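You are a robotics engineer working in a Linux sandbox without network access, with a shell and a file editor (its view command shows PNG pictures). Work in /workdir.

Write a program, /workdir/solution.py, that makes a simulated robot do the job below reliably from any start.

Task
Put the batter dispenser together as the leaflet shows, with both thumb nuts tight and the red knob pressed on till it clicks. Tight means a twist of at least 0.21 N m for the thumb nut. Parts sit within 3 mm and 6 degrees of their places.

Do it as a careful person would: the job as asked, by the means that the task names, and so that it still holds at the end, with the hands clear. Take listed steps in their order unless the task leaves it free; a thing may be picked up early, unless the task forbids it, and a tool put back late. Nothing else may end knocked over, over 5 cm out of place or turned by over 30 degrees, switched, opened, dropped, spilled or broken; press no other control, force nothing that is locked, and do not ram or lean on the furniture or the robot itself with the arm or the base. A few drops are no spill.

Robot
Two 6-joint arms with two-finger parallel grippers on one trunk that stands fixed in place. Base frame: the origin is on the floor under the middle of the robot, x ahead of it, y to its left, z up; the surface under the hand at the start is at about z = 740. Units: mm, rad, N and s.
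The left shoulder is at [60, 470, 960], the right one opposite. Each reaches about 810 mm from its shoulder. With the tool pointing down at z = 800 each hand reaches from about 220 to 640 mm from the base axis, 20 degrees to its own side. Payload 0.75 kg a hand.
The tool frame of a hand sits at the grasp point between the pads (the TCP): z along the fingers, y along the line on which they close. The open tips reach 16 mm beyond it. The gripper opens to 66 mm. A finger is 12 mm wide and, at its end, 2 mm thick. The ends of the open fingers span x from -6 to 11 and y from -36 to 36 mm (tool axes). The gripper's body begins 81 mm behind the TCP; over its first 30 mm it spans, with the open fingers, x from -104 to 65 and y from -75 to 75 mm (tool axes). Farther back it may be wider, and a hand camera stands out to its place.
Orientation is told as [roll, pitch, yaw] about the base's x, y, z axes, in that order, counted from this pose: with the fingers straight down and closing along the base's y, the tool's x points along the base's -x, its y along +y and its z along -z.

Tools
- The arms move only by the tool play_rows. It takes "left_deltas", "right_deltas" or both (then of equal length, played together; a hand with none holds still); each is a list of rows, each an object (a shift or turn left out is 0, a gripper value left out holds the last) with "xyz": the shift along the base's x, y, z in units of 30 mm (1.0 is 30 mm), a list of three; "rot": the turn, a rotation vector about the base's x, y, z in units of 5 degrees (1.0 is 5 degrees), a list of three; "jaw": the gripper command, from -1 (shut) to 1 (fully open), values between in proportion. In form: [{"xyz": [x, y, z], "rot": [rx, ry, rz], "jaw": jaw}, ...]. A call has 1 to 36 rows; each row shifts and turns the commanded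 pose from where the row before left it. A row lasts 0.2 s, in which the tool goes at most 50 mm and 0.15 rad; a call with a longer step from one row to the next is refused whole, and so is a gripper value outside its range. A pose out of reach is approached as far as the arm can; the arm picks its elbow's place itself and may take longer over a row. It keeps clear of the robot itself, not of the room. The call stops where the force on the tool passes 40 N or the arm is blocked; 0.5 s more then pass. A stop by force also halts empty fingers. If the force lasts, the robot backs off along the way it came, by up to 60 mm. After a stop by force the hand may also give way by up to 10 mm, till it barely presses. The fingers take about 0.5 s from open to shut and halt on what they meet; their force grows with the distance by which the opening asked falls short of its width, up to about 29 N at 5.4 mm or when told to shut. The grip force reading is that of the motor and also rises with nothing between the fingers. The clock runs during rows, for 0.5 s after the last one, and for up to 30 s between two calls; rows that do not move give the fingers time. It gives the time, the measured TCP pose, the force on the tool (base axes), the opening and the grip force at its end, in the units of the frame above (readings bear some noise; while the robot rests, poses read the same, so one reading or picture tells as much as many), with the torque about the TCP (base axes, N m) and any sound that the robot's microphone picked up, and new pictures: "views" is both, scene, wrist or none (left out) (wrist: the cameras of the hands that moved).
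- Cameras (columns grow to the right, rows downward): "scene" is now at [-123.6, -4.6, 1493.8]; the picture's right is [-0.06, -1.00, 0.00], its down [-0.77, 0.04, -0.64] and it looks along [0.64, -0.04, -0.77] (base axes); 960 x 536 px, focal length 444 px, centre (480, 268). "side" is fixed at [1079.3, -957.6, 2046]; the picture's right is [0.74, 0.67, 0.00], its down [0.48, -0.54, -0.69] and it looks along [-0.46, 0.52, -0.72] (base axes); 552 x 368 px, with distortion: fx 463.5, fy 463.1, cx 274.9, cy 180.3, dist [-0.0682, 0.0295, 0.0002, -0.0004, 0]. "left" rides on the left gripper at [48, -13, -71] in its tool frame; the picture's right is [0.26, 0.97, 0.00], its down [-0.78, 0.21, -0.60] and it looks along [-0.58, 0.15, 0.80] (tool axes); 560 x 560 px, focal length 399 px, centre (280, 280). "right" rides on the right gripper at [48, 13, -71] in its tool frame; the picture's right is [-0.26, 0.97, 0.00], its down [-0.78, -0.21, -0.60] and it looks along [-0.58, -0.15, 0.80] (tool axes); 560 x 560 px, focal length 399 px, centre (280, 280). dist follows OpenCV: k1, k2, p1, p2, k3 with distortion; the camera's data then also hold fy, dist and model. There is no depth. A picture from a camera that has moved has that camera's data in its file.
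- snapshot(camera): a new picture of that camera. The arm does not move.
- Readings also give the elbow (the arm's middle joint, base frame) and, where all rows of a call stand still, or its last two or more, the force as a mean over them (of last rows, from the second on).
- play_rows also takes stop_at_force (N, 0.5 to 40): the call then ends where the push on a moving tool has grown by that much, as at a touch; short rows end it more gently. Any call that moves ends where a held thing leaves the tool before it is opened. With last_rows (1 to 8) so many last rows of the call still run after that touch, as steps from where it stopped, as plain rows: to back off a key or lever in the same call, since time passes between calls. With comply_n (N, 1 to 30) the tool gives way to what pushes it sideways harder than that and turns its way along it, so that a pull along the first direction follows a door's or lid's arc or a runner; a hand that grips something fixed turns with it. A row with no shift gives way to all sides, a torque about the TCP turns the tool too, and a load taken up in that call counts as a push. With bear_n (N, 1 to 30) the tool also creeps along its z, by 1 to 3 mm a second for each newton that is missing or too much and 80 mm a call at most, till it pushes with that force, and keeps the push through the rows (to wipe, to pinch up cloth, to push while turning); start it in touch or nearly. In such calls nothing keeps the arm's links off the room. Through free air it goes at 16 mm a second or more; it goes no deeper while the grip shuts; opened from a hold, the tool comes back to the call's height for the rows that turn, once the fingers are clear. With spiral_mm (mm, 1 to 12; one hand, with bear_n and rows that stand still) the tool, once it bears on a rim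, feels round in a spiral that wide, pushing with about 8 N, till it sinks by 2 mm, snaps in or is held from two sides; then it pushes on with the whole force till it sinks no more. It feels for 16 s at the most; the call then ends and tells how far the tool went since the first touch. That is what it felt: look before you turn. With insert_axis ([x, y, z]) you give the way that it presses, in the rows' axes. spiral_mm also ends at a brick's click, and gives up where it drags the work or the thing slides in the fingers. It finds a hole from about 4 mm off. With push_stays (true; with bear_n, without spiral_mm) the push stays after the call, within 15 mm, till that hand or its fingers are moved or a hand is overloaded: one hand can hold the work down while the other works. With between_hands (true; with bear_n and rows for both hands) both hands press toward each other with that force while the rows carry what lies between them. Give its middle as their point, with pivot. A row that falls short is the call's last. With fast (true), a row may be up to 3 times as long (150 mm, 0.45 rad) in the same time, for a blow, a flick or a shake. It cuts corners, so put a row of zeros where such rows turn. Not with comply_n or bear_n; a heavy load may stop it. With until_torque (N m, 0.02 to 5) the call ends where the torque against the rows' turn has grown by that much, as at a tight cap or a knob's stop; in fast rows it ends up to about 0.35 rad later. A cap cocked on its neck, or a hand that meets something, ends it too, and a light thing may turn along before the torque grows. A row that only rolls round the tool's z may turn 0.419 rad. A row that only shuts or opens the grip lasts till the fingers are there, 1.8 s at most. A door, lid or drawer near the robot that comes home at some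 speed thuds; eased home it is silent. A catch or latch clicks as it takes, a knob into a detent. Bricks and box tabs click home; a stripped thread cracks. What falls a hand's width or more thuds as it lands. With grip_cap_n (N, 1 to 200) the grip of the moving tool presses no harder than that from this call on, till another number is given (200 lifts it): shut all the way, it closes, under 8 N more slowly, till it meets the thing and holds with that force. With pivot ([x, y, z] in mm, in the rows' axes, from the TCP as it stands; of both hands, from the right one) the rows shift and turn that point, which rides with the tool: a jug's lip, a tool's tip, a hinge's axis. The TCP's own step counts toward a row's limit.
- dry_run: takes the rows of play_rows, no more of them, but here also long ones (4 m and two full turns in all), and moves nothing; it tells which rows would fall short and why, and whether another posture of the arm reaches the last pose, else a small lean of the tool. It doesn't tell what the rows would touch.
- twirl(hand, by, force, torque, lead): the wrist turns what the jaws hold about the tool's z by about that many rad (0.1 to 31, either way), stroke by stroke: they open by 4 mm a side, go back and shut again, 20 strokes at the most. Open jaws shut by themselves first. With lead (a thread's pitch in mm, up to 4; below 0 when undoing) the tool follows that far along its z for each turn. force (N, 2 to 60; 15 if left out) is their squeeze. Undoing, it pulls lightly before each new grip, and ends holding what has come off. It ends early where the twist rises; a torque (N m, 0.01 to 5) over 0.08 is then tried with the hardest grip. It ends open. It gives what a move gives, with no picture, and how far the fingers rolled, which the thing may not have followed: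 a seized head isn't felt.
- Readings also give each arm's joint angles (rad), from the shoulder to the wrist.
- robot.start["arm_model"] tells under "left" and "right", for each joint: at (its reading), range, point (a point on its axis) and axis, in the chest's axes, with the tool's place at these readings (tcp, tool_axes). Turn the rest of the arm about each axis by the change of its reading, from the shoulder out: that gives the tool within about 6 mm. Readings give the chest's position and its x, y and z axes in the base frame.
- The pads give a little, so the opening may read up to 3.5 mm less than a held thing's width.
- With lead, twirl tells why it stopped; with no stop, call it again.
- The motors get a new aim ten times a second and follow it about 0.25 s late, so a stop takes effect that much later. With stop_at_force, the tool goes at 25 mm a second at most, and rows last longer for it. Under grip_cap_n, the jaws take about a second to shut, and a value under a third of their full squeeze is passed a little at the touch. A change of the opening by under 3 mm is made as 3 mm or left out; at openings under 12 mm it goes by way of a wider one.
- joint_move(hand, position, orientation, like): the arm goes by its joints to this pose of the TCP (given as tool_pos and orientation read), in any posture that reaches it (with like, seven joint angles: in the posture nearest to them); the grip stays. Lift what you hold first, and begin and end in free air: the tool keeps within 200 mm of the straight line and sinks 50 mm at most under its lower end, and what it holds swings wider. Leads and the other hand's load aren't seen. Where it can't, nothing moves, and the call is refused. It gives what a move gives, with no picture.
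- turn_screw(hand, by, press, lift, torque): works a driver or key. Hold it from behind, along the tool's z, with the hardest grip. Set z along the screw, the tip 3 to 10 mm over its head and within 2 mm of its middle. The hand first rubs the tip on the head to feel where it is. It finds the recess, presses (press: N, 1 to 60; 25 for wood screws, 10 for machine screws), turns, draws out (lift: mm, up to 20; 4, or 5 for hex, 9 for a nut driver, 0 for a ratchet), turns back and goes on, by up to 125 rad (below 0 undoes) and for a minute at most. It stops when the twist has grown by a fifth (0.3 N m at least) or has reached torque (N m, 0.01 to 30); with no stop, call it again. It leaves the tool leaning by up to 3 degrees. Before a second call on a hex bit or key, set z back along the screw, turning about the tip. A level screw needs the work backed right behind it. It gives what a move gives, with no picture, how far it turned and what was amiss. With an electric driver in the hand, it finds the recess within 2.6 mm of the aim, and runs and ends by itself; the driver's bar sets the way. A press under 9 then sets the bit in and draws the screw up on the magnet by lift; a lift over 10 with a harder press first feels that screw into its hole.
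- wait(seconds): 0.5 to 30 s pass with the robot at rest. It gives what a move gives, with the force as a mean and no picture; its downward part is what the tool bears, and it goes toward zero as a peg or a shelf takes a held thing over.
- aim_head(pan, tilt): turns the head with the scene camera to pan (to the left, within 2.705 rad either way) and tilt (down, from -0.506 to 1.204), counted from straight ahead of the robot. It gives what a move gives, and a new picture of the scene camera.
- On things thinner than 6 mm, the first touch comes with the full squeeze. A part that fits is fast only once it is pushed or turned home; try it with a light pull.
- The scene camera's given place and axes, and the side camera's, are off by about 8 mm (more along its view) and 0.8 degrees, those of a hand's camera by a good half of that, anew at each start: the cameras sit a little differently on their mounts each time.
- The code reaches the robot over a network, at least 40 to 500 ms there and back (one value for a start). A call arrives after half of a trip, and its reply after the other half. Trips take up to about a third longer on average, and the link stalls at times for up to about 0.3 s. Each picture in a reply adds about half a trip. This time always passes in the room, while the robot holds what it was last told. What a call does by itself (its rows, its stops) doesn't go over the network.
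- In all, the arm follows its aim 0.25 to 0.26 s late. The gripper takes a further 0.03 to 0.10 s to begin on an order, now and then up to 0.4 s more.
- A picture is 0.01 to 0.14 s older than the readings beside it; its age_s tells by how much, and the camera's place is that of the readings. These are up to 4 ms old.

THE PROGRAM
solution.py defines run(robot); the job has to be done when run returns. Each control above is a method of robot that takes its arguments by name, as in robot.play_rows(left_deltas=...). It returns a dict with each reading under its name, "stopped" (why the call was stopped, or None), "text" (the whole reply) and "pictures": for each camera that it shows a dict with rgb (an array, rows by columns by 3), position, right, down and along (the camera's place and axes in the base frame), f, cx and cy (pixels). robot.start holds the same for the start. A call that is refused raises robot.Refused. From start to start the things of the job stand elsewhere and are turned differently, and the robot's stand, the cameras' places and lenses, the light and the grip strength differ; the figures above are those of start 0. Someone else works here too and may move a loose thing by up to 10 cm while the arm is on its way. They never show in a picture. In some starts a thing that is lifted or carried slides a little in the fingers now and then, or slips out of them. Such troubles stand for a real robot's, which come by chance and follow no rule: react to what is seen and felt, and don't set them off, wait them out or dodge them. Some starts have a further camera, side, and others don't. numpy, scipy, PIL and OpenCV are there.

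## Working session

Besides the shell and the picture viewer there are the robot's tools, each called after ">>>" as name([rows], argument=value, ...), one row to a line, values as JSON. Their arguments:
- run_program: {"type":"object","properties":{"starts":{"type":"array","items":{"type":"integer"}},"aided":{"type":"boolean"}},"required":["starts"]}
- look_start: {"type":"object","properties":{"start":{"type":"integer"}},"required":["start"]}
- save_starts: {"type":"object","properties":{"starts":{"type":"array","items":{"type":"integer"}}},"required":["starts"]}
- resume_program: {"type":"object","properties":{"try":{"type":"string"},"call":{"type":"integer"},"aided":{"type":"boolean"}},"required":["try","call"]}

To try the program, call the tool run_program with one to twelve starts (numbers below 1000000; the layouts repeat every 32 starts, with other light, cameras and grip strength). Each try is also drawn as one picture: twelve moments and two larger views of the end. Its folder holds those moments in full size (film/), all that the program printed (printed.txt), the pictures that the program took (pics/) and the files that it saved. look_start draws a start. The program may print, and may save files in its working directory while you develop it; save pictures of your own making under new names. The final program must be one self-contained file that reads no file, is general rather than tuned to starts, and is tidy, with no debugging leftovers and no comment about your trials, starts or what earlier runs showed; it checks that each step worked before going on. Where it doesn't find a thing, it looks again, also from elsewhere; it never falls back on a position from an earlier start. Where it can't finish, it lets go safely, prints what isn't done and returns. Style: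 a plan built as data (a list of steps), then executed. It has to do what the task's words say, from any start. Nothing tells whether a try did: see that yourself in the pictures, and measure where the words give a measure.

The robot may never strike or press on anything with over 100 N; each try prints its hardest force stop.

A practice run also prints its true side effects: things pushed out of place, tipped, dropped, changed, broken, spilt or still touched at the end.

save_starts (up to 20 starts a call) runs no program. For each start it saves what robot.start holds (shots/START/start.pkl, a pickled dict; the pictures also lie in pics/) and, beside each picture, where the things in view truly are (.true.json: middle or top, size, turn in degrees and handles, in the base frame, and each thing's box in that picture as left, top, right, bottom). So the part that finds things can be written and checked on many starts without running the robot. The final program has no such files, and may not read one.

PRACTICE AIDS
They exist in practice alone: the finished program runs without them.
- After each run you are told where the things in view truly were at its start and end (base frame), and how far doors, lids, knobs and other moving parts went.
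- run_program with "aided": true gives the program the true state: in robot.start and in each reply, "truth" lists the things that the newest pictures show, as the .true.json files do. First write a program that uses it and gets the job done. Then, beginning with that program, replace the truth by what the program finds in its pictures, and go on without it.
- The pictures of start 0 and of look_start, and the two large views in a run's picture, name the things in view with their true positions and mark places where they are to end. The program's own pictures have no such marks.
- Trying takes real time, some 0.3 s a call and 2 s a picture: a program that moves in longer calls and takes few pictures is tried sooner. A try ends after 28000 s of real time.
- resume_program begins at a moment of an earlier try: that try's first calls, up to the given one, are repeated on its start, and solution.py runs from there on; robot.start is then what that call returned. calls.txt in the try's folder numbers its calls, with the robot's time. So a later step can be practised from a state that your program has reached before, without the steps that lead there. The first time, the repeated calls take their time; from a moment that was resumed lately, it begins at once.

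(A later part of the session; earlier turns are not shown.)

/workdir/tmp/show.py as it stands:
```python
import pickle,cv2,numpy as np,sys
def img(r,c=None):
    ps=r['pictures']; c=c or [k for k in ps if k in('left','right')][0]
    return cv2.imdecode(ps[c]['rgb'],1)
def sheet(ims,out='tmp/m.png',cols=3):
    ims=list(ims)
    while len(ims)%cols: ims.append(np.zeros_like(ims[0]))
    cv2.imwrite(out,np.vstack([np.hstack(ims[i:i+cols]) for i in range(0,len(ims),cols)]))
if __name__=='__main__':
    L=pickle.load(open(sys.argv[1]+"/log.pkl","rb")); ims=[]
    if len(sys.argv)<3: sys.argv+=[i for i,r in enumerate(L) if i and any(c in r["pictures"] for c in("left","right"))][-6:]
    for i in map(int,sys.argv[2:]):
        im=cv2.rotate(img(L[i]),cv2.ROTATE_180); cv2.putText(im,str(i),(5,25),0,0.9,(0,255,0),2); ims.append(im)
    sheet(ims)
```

View /workdir/tmp/m.png

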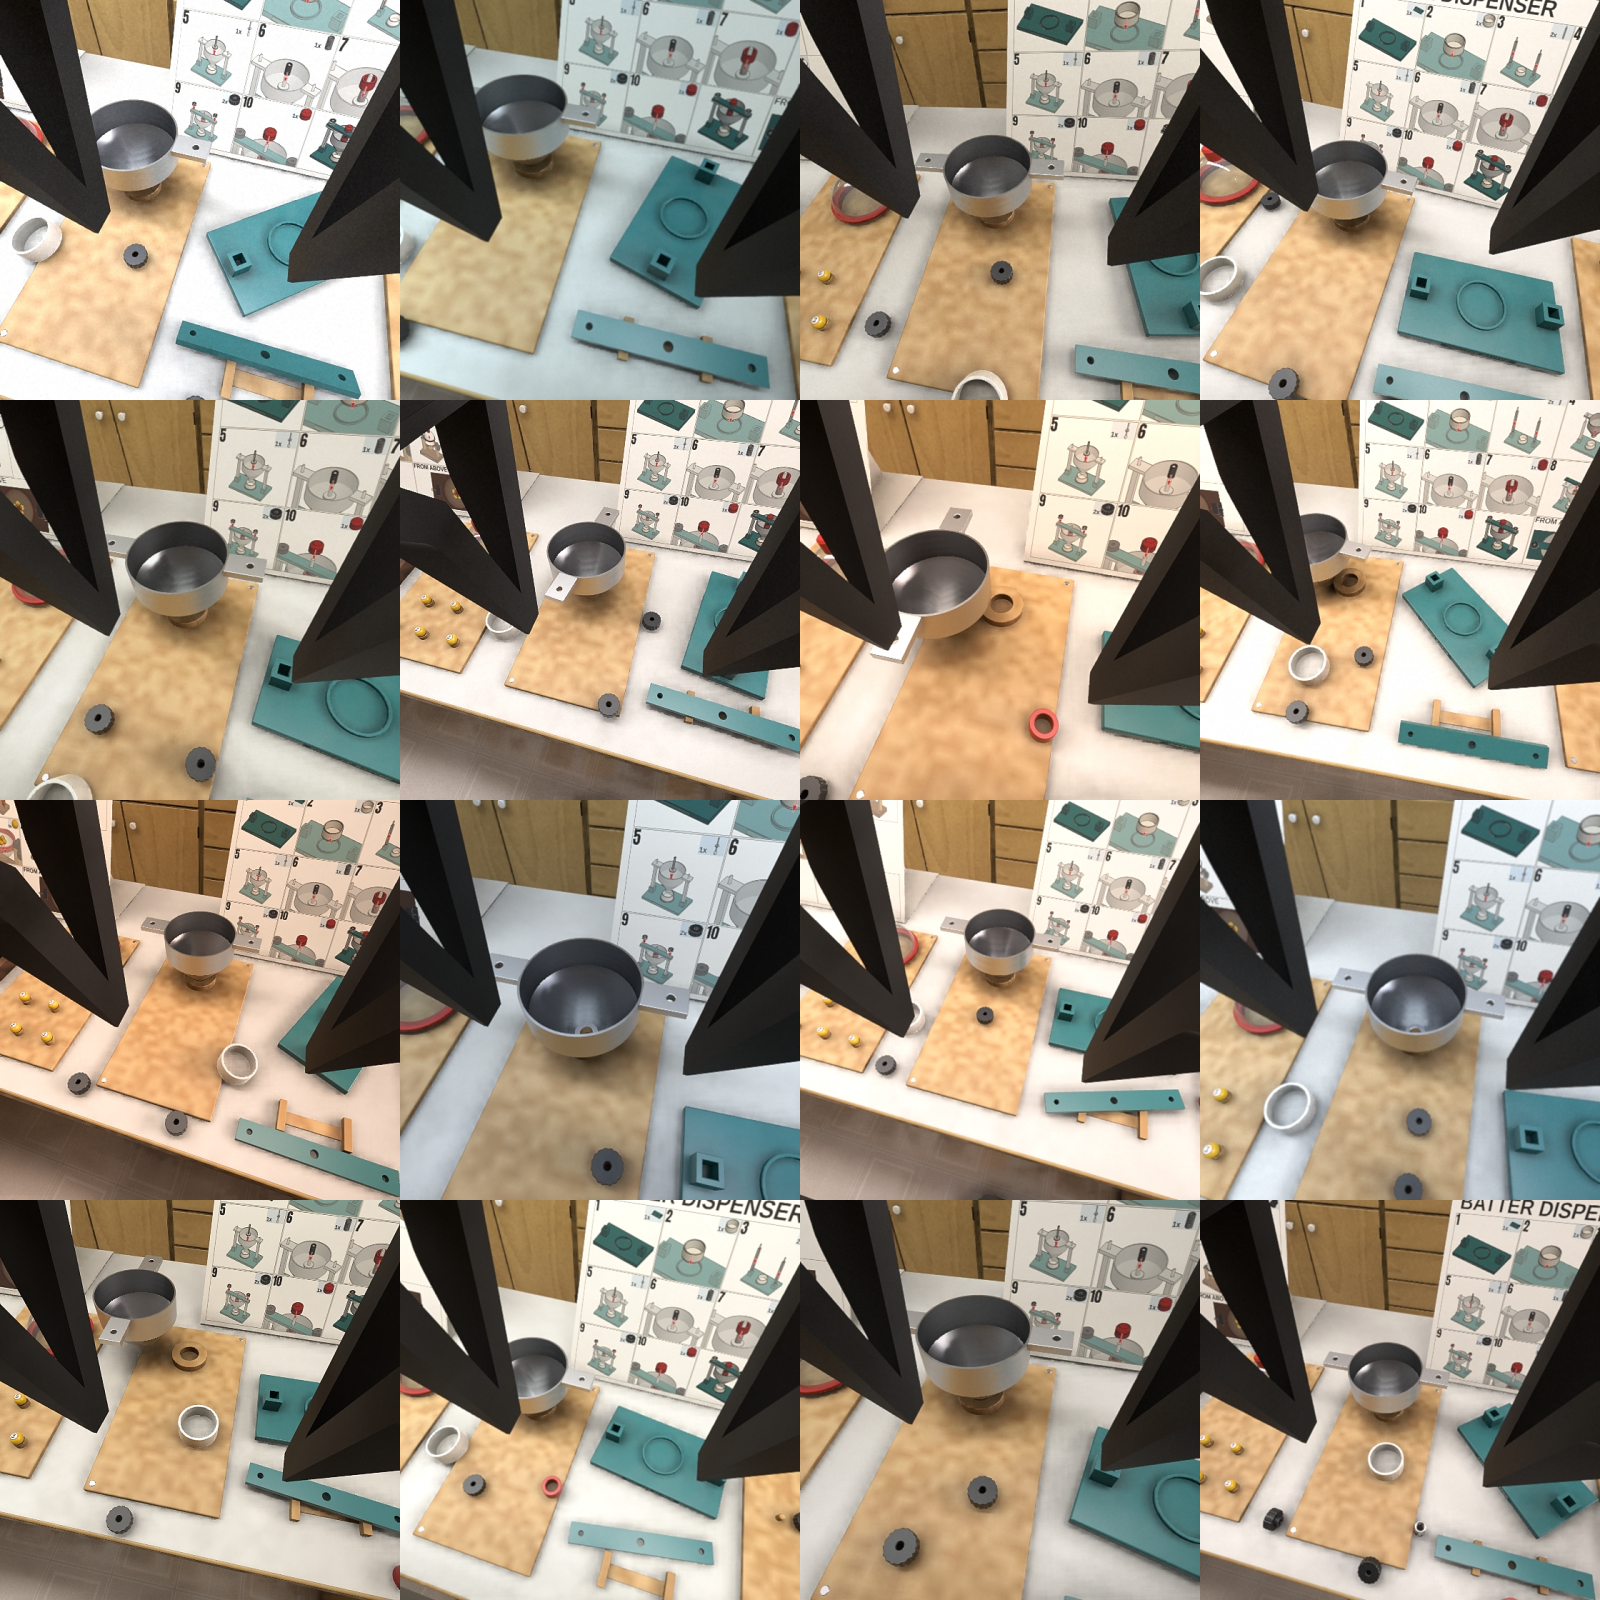

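```bash
cd /workdir; ls; ls dev tmp runs; wc -l dev/*.py; cat mk.sh last.sh
```

```text
dev
last.sh
mk.sh
pics
runs
shots
solution.py
start0
tmp
dev:
arm0.py
arm1.py
basic.py
e1.py
e10.py
e11.py
e12.py
e13.py
e2.py
e3.py
e4.py
e5.py
e6.py
e7.py
e8.py
e9.py
geo.py
kin.py
off.py
vis.py
x0.py

runs:
003_start1
004_start1
005_start1
006_start1
006_start22
007_start1
008_start1
009_start1
010_start1
011_start1
012_start1
013_start1
014_start1
015_start1
016_start1
017_start1
018_start1

tmp:
T.pkl
a1.py
a2.py
arm_model.pkl
cal_006_start1.pkl
cal_006_start22.pkl
cams.py
cams5.pkl
cams5b.pkl
fing.py
g1.py
g2.py
g3.py
j1.py
j2.py
j3.py
j4.py
k1.py
k2.py
k3.py
k4.py
k5.py
lg.py
m.png
m1.png
mont.py
o1.txt
s1.py
sfm1.py
show.py
tab.py
tab2.py
tab3.py
tab4.py
   58 dev/arm0.py
   79 dev/arm1.py
   37 dev/basic.py
   17 dev/e1.py
   12 dev/e10.py
   13 dev/e11.py
   15 dev/e12.py
   17 dev/e13.py
   68 dev/e2.py
   30 dev/e3.py
   12 dev/e4.py
   12 dev/e5.py
   17 dev/e6.py
   16 dev/e7.py
   19 dev/e8.py
   21 dev/e9.py
   75 dev/geo.py
   31 dev/kin.py
   80 dev/off.py
  120 dev/vis.py
   40 dev/x0.py
  789 total
cat dev/basic.py dev/kin.py dev/vis.py dev/arm0.py dev/arm1.py dev/x0.py $1 > solution.py
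d=$(ls -d runs/* | tail -1); echo $d; grep -v '^truly' $d/printed.txt | cut -c1-${1:-220}; tail -1 $d/calls.txt; python3 tmp/show.py $d
```

```bash
cd /workdir; cat dev/basic.py dev/kin.py dev/arm0.py dev/arm1.py
```

```text
import numpy as np, pickle, cv2, os, time
from scipy.spatial.transform import Rotation as Rot
np.set_printoptions(suppress=True,precision=2,linewidth=200)
R0=np.diag([-1.,1,-1])
SH={'left':np.array([60,470,960.]),'right':np.array([60,-470,960.])}
def pose(r,h):
    return np.array(r[h+'_tool_pos'],float), Rot.from_euler('xyz',r[h+'_orientation']).as_matrix()@R0
def ori(yaw,tilt=0,roll=0):
    # yaw about z, tilt outward (fingers point along heading), roll about the tool z
    return Rot.from_euler('z',yaw,degrees=True).as_matrix()@Rot.from_euler('y',-tilt,degrees=True).as_matrix()@Rot.from_euler('z',roll,degrees=True).as_matrix()@R0
def rv(R): return np.degrees(Rot.from_matrix(R).as_rotvec())
class A:
    def __init__(s,robot):
        s.robot=robot; s.r=robot.start; s.n=0; s.log=[]
        s.cmd={h:pose(s.r,h) for h in SH}
        s.keep(s.r,'start')
    def keep(s,r,tag=''):
        d={k:v for k,v in r.items() if k!='pictures'}
        d['tag']=tag; d['cmd']=dict(s.cmd)
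        d['pictures']={c:{k:(cv2.imencode('.png',v[:,:,::-1])[1] if k=='rgb' else v) for k,v in p.items()} for c,p in (r.get('pictures') or {}).items()}
        s.log.append(d)
    def save(s): pickle.dump(s.log,open('log.pkl','wb'))
    def rows(s,h,p,R,step=30):
        p0,Ra=s.cmd[h]
        d=np.array(p,float)-p0; w=Rot.from_matrix(R@Ra.T).as_rotvec()
        n=int(max(1,np.ceil(np.linalg.norm(d)/step),np.ceil(np.linalg.norm(w)/0.12)))
        return [{'xyz':list(d/n/30),'rot':list(np.degrees(w)/n/5)} for _ in range(n)]
    def go(s,h,p,R,jaw=None,views='none',step=30,pause=1,tag='',quiet=False,**kw):
        rows=s.rows(h,p,R,step)
        if jaw is not None: rows[0]['jaw']=jaw
        rows+=[{}]*pause
        s.r=s.robot.play_rows(**{h+'_deltas':rows},views=views,**kw)
        s.cmd[h]=(np.array(p,float),R)
        p1,R1=pose(s.r,h)
        if not quiet: print(h,np.array(p,float),'err',p1-p,rv(R1@R.T),s.r['stopped'],s.r[h+'_force'],s.r[h+'_gripper_width'])
        s.keep(s.r,tag)
        return s.r
JOINTS=[0,1,3,4,5,6]
def rodrigues(w):
    return cv2.Rodrigues(np.asarray(w,float))[0]
def logrot(R):
    return Rot.from_matrix(R).as_rotvec()
class Kin:
    def __init__(s,start,h):
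        m=start['arm_model'][h]; c=np.array(start['chest position'],float)
        s.q0=np.array(m['at'])[JOINTS]; s.lim=np.array(m['range'])[JOINTS]
        s.pt=np.array(m['point'])[JOINTS]+c
        ax=np.array(m['axis'],float)[JOINTS]; s.ax=ax/np.linalg.norm(ax,axis=1)[:,None]
        s.p0=np.array(m['tcp'])+c; s.R0=Rot.from_matrix(np.array(m['tool_axes']).T).as_matrix()
    def chain(s,q):
        R=np.eye(3); t=np.zeros(3); P=np.zeros((6,3)); Ax=np.zeros((6,3))
        for j in range(6):
            P[j]=R@s.pt[j]+t; Ax[j]=R@s.ax[j]
            R=R@rodrigues(s.ax[j]*(q[j]-s.q0[j])); t=P[j]-R@s.pt[j]
        return R@s.p0+t,R@s.R0,P,Ax
    def fk(s,q): return s.chain(q)[:2]
    def jac(s,q):
        p,R,P,Ax=s.chain(q)
        return np.vstack([np.cross(Ax,p-P).T,Ax.T])
    def ik(s,p,R,q):
        q=np.array(q,float)
        for _ in range(30):
            p1,R1,P,Ax=s.chain(q)
            e=np.r_[p-p1,logrot(R@R1.T)]
            if np.abs(e[:3]).max()<1e-3 and np.abs(e[3:]).max()<1e-6: return q
            J=np.vstack([np.cross(Ax,p1-P).T,Ax.T])
            d=np.linalg.solve(J,e); q+=d*min(1,0.4/np.abs(d).max())
        return None
def ry(a):
    c,s=np.cos(a),np.sin(a); o=np.zeros_like(c)
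    return np.stack([c,o,s,o,o+1,o,-s,o,c],-1).reshape(np.shape(a)+(3,3))
def rz(a):
    c,s=np.cos(a),np.sin(a); o=np.zeros_like(c)
    return np.stack([c,-s,o,s,c,o,o,o,o+1],-1).reshape(np.shape(a)+(3,3))
class Links:
    def __init__(s,start,h):
        m=start['arm_model'][h]; pt=np.array(m['point']); at=m['at']
        s.S=pt[1]+start['chest position']
        s.L1=np.linalg.norm(pt[3]-pt[1]); s.L2=np.linalg.norm(pt[5]-pt[3]); s.L3=np.linalg.norm(m['tcp']-pt[5])
        d=pt[3]-pt[1]; heading=np.arctan2(*(pt[5]-pt[1])[1::-1])
        s.bend=np.arctan2(d[0]*np.cos(heading)+d[1]*np.sin(heading),d[2])-at[1]
    def fk(s,q):
        q=np.asarray(q,float); A=rz(q[...,0])
        E=s.S+s.L1*(A@ry(q[...,1]+s.bend))[...,2]
        F=A@ry(q[...,1]+q[...,2]); W=E+s.L2*F[...,2]
        R=F@rz(q[...,3])@ry(q[...,4])@rz(q[...,5])
        return W+s.L3*R[...,2],R,E,W
    def ik(s,p,R):
        W=p-s.L3*R[...,2]-s.S
        q1=np.arctan2(W[...,1],W[...,0]); r=np.hypot(W[...,0],W[...,1]); h=W[...,2]
        with np.errstate(invalid='ignore'): e=np.arccos((r*r+h*h-s.L1**2-s.L2**2)/(2*s.L1*s.L2))
        q2=np.arctan2(r,h)-np.arctan2(s.L2*np.sin(e),s.L1+s.L2*np.cos(e))-s.bend; q3=e+s.bend
        M=np.swapaxes(rz(q1)@ry(q2+q3),-1,-2)@R
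        return np.stack([q1,q2,q3,np.arctan2(M[...,1,2],M[...,0,2]),np.arccos(np.clip(M[...,2,2],-1,1)),np.arctan2(M[...,2,1],-M[...,2,0])],-1)
LO=np.array([-2,-1.2,.5,-1.7,.3,-2.8]); HI=np.array([2,1.17,2.7,1.7,2.1,2.8])
def fine(q): return bool(np.all((q>LO)&(q<HI)))
class B(A):
    def __init__(s,robot):
        s.K={h:Links(robot.start,h) for h in SH}
        s.aim={h:s.K[h].ik(*pose(robot.start,h)) for h in SH}
        A.__init__(s,robot)
    def keep(s,r,tag=''):
        A.keep(s,r,tag); s.log[-1]['aim']=dict(s.aim)
    def q(s,h): return s.K[h].ik(*pose(s.r,h))
    def jrows(s,h,qs):
        p,R=s.K[h].fk(np.vstack([s.aim[h],qs]))[:2]
        return [{'xyz':list((p[i+1]-p[i])/30),'rot':list(rv(R[i+1]@R[i].T)/5)} for i in range(len(qs))]
    def jpath(s,h,q,step=35):
        qs=np.linspace(s.aim[h],q,21); p,R=s.K[h].fk(qs)[:2]
        n=max(np.linalg.norm(np.diff(p,axis=0),axis=1).max()*20/step,max(np.linalg.norm(rv(R[i+1]@R[i].T)) for i in range(20))*20/7.5)
        return np.linspace(s.aim[h],q,int(n)+2)[1:]
    def jgo(s,h,q,views='none',tag='',jaw=None,pause=1,check=True,step=35,**kw):
        qs=s.jpath(h,q,step)
        while len(qs):
            part,qs=qs[:33],qs[33:]
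            rows=s.jrows(h,part)
            if check:
                d=s.robot.dry_run(**{h+'_deltas':rows})
                if 'short' in d['text']: print('dry',d['text']); return False
            if jaw is not None: rows[0]['jaw']=jaw
            s.r=s.robot.play_rows(**{h+'_deltas':rows+[{}]*pause},views=views if not len(qs) else 'none',**kw)
            s.aim[h]=part[-1]
            if s.r['stopped'] or 'out of reach' in s.r['text']:
                print('STOP',s.r['stopped'],[k for k in s.r if 'reach' in k]); s.aim[h]=s.q(h); s.keep(s.r,tag); return False
        s.keep(s.r,tag)
        return True
class Arm:
    def __init__(s,bench,name):
        s.b=bench; s.name=name; s.links=Links(bench.reply,name)
        s.err=np.zeros(15)
        s.lag=np.c_[np.zeros(6),[3.5,11,8,2.5,3,2.5]]/1000
        s.cov=np.array([np.diag([.008,.002])**2]*6)
        s.aim=s.q
    @property
    def q(s): return s.links.ik(*pose(s.b.reply,s.name))
    def tool(s,q=None):
        p,R=s.links.fk((s.q if q is None else q)+np.radians(s.err[:6]))[:2]
        return frame(p+s.err[6:9],R)
    def joints(s,T): return s.links.ik(T[...,:3,3]-s.err[6:9],T[...,:3,:3])-np.radians(s.err[:6])
    def rows(s,aims):
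        p,R=s.links.fk(np.array(aims))[:2]
        return [{'xyz':list((p[i+1]-p[i])/30),'rot':list(rv(R[i+1]@R[i].T)/5)} for i in range(len(p)-1)]
    def lost(s):
        s.aim=s.q; s.cov[:,0,0]+=.008**2
    def play(s,qs,jaw=None,views='none',rest=True,press=False,tag='',wait=2,dead=8e-4,**kw):
        q0=s.q; aims=[s.aim]; prev=q0; way=np.zeros(6); bias,band=s.lag.T
        for q in qs:
            mv=abs(q-prev)>dead; way=np.where(mv,np.sign(q-prev),way)
            prev=np.where(mv,q,prev); aims.append(np.where(mv,q+bias+way*band,aims[-1]))
        peak=aims[-1]
        if rest: aims+=[peak]*wait+[peak-.8*way*band]
        rows=s.rows(aims)
        if jaw is not None: rows[0]['jaw']=jaw
        r=s.b.call('play_rows',tag,**{s.name+'_deltas':rows},views=views,**kw)
        q=s.q; s.aim=aims[-1]
        ok=not r['stopped'] and 'out of reach' not in r['text']
        if not ok: print('STOP',r['stopped'],[r[k] for k in r if 'reach' in k]); s.lost()
        far=np.linalg.norm(q-q0)
        s.cov+=np.diag([.02*far+2e-4,.004*far+1e-4])**2
        if ok and not press:
            for j in np.flatnonzero(way):
                h=np.array([1,way[j]]); k=s.cov[j]@h/(h@s.cov[j]@h+1.5e-3**2)
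                s.lag[j]+=k*(peak[j]-q[j]-h@s.lag[j]); s.cov[j]-=np.outer(k,h@s.cov[j])
            s.lag[:,1]=np.clip(s.lag[:,1],.0005,.02)
        return r
    def line(s,T,step=25):
        A=s.tool(); w=logrot(T[:3,:3]@A[:3,:3].T); d=T[:3,3]-A[:3,3]
        n=int(max(np.linalg.norm(d)/step,np.linalg.norm(w)/(.1*min(step,25)/25)))+1
        qs=[s.joints(frame(A[:3,3]+d*t,rodrigues(w*t)@A[:3,:3])) for t in np.arange(1,n+1)/n]
        assert np.isfinite(qs).all() and np.min(qs,0)[2]>.45,qs[-1]
        return qs
    def slide(s,T,step=25,**kw):
        qs=s.line(T,step)
        while len(qs)>32: s.play(qs[:32]); qs=s.line(T,step)
        return s.play(qs,**kw)
    def swing(s,T,**kw):
        q=s.joints(T); assert np.isfinite(q).all() and q[2]>.45,q
        while True:
            qs=np.linspace(s.q,q,21); p,R=s.links.fk(qs)[:2]
            n=max(np.linalg.norm(np.diff(p,axis=0),axis=1).max()*20/30,max(np.linalg.norm(rv(R[i+1]@R[i].T)) for i in range(20))*20/6)
            qs=np.linspace(s.q,q,int(n)+2)[1:]
            if len(qs)<=32: return s.play(qs,**kw)
            s.play(qs[:32])
    def miss(s,T):
        A=s.tool(); return np.r_[A[:3,3]-T[:3,3],rv(A[:3,:3]@T[:3,:3].T)]
    def settle(s,T,tol=.6,tries=6,show=False):
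        for i in range(tries):
            e=s.miss(T)
            if show: print('   ',e,(s.lag.T*1000).round(1).tolist())
            if np.linalg.norm(e[:2])<tol and abs(e[2])<2*tol and np.linalg.norm(e[3:])<tol: return i
            s.slide(T)
        return tries
    def grip(s,w,n=4,**kw):
        s.b.call('play_rows','',**{s.name+'_deltas':[{'jaw':w/33-1}]+[{}]*n},**kw)
        return s.b.reply[s.name+'_gripper_width']
class Bench:
    def __init__(s,robot):
        s.robot=robot; s.reply=dict(robot.start); s.log=[]; s.cmd={}
        s.reply.setdefault('arm_model',pickle.load(open('/workdir/tmp/arm_model.pkl','rb')))
        s.arms={h:Arm(s,h) for h in SH}; s.keep(s.reply,'start')
    keep=A.keep; save=A.save
    def call(s,name,tag='',**kw):
        r=getattr(s.robot,name)(**kw)
        if name=='snapshot': r={**s.reply,**r}
        s.reply=r; s.keep(r,tag); s.log[-1]['kw']=kw; return r
```

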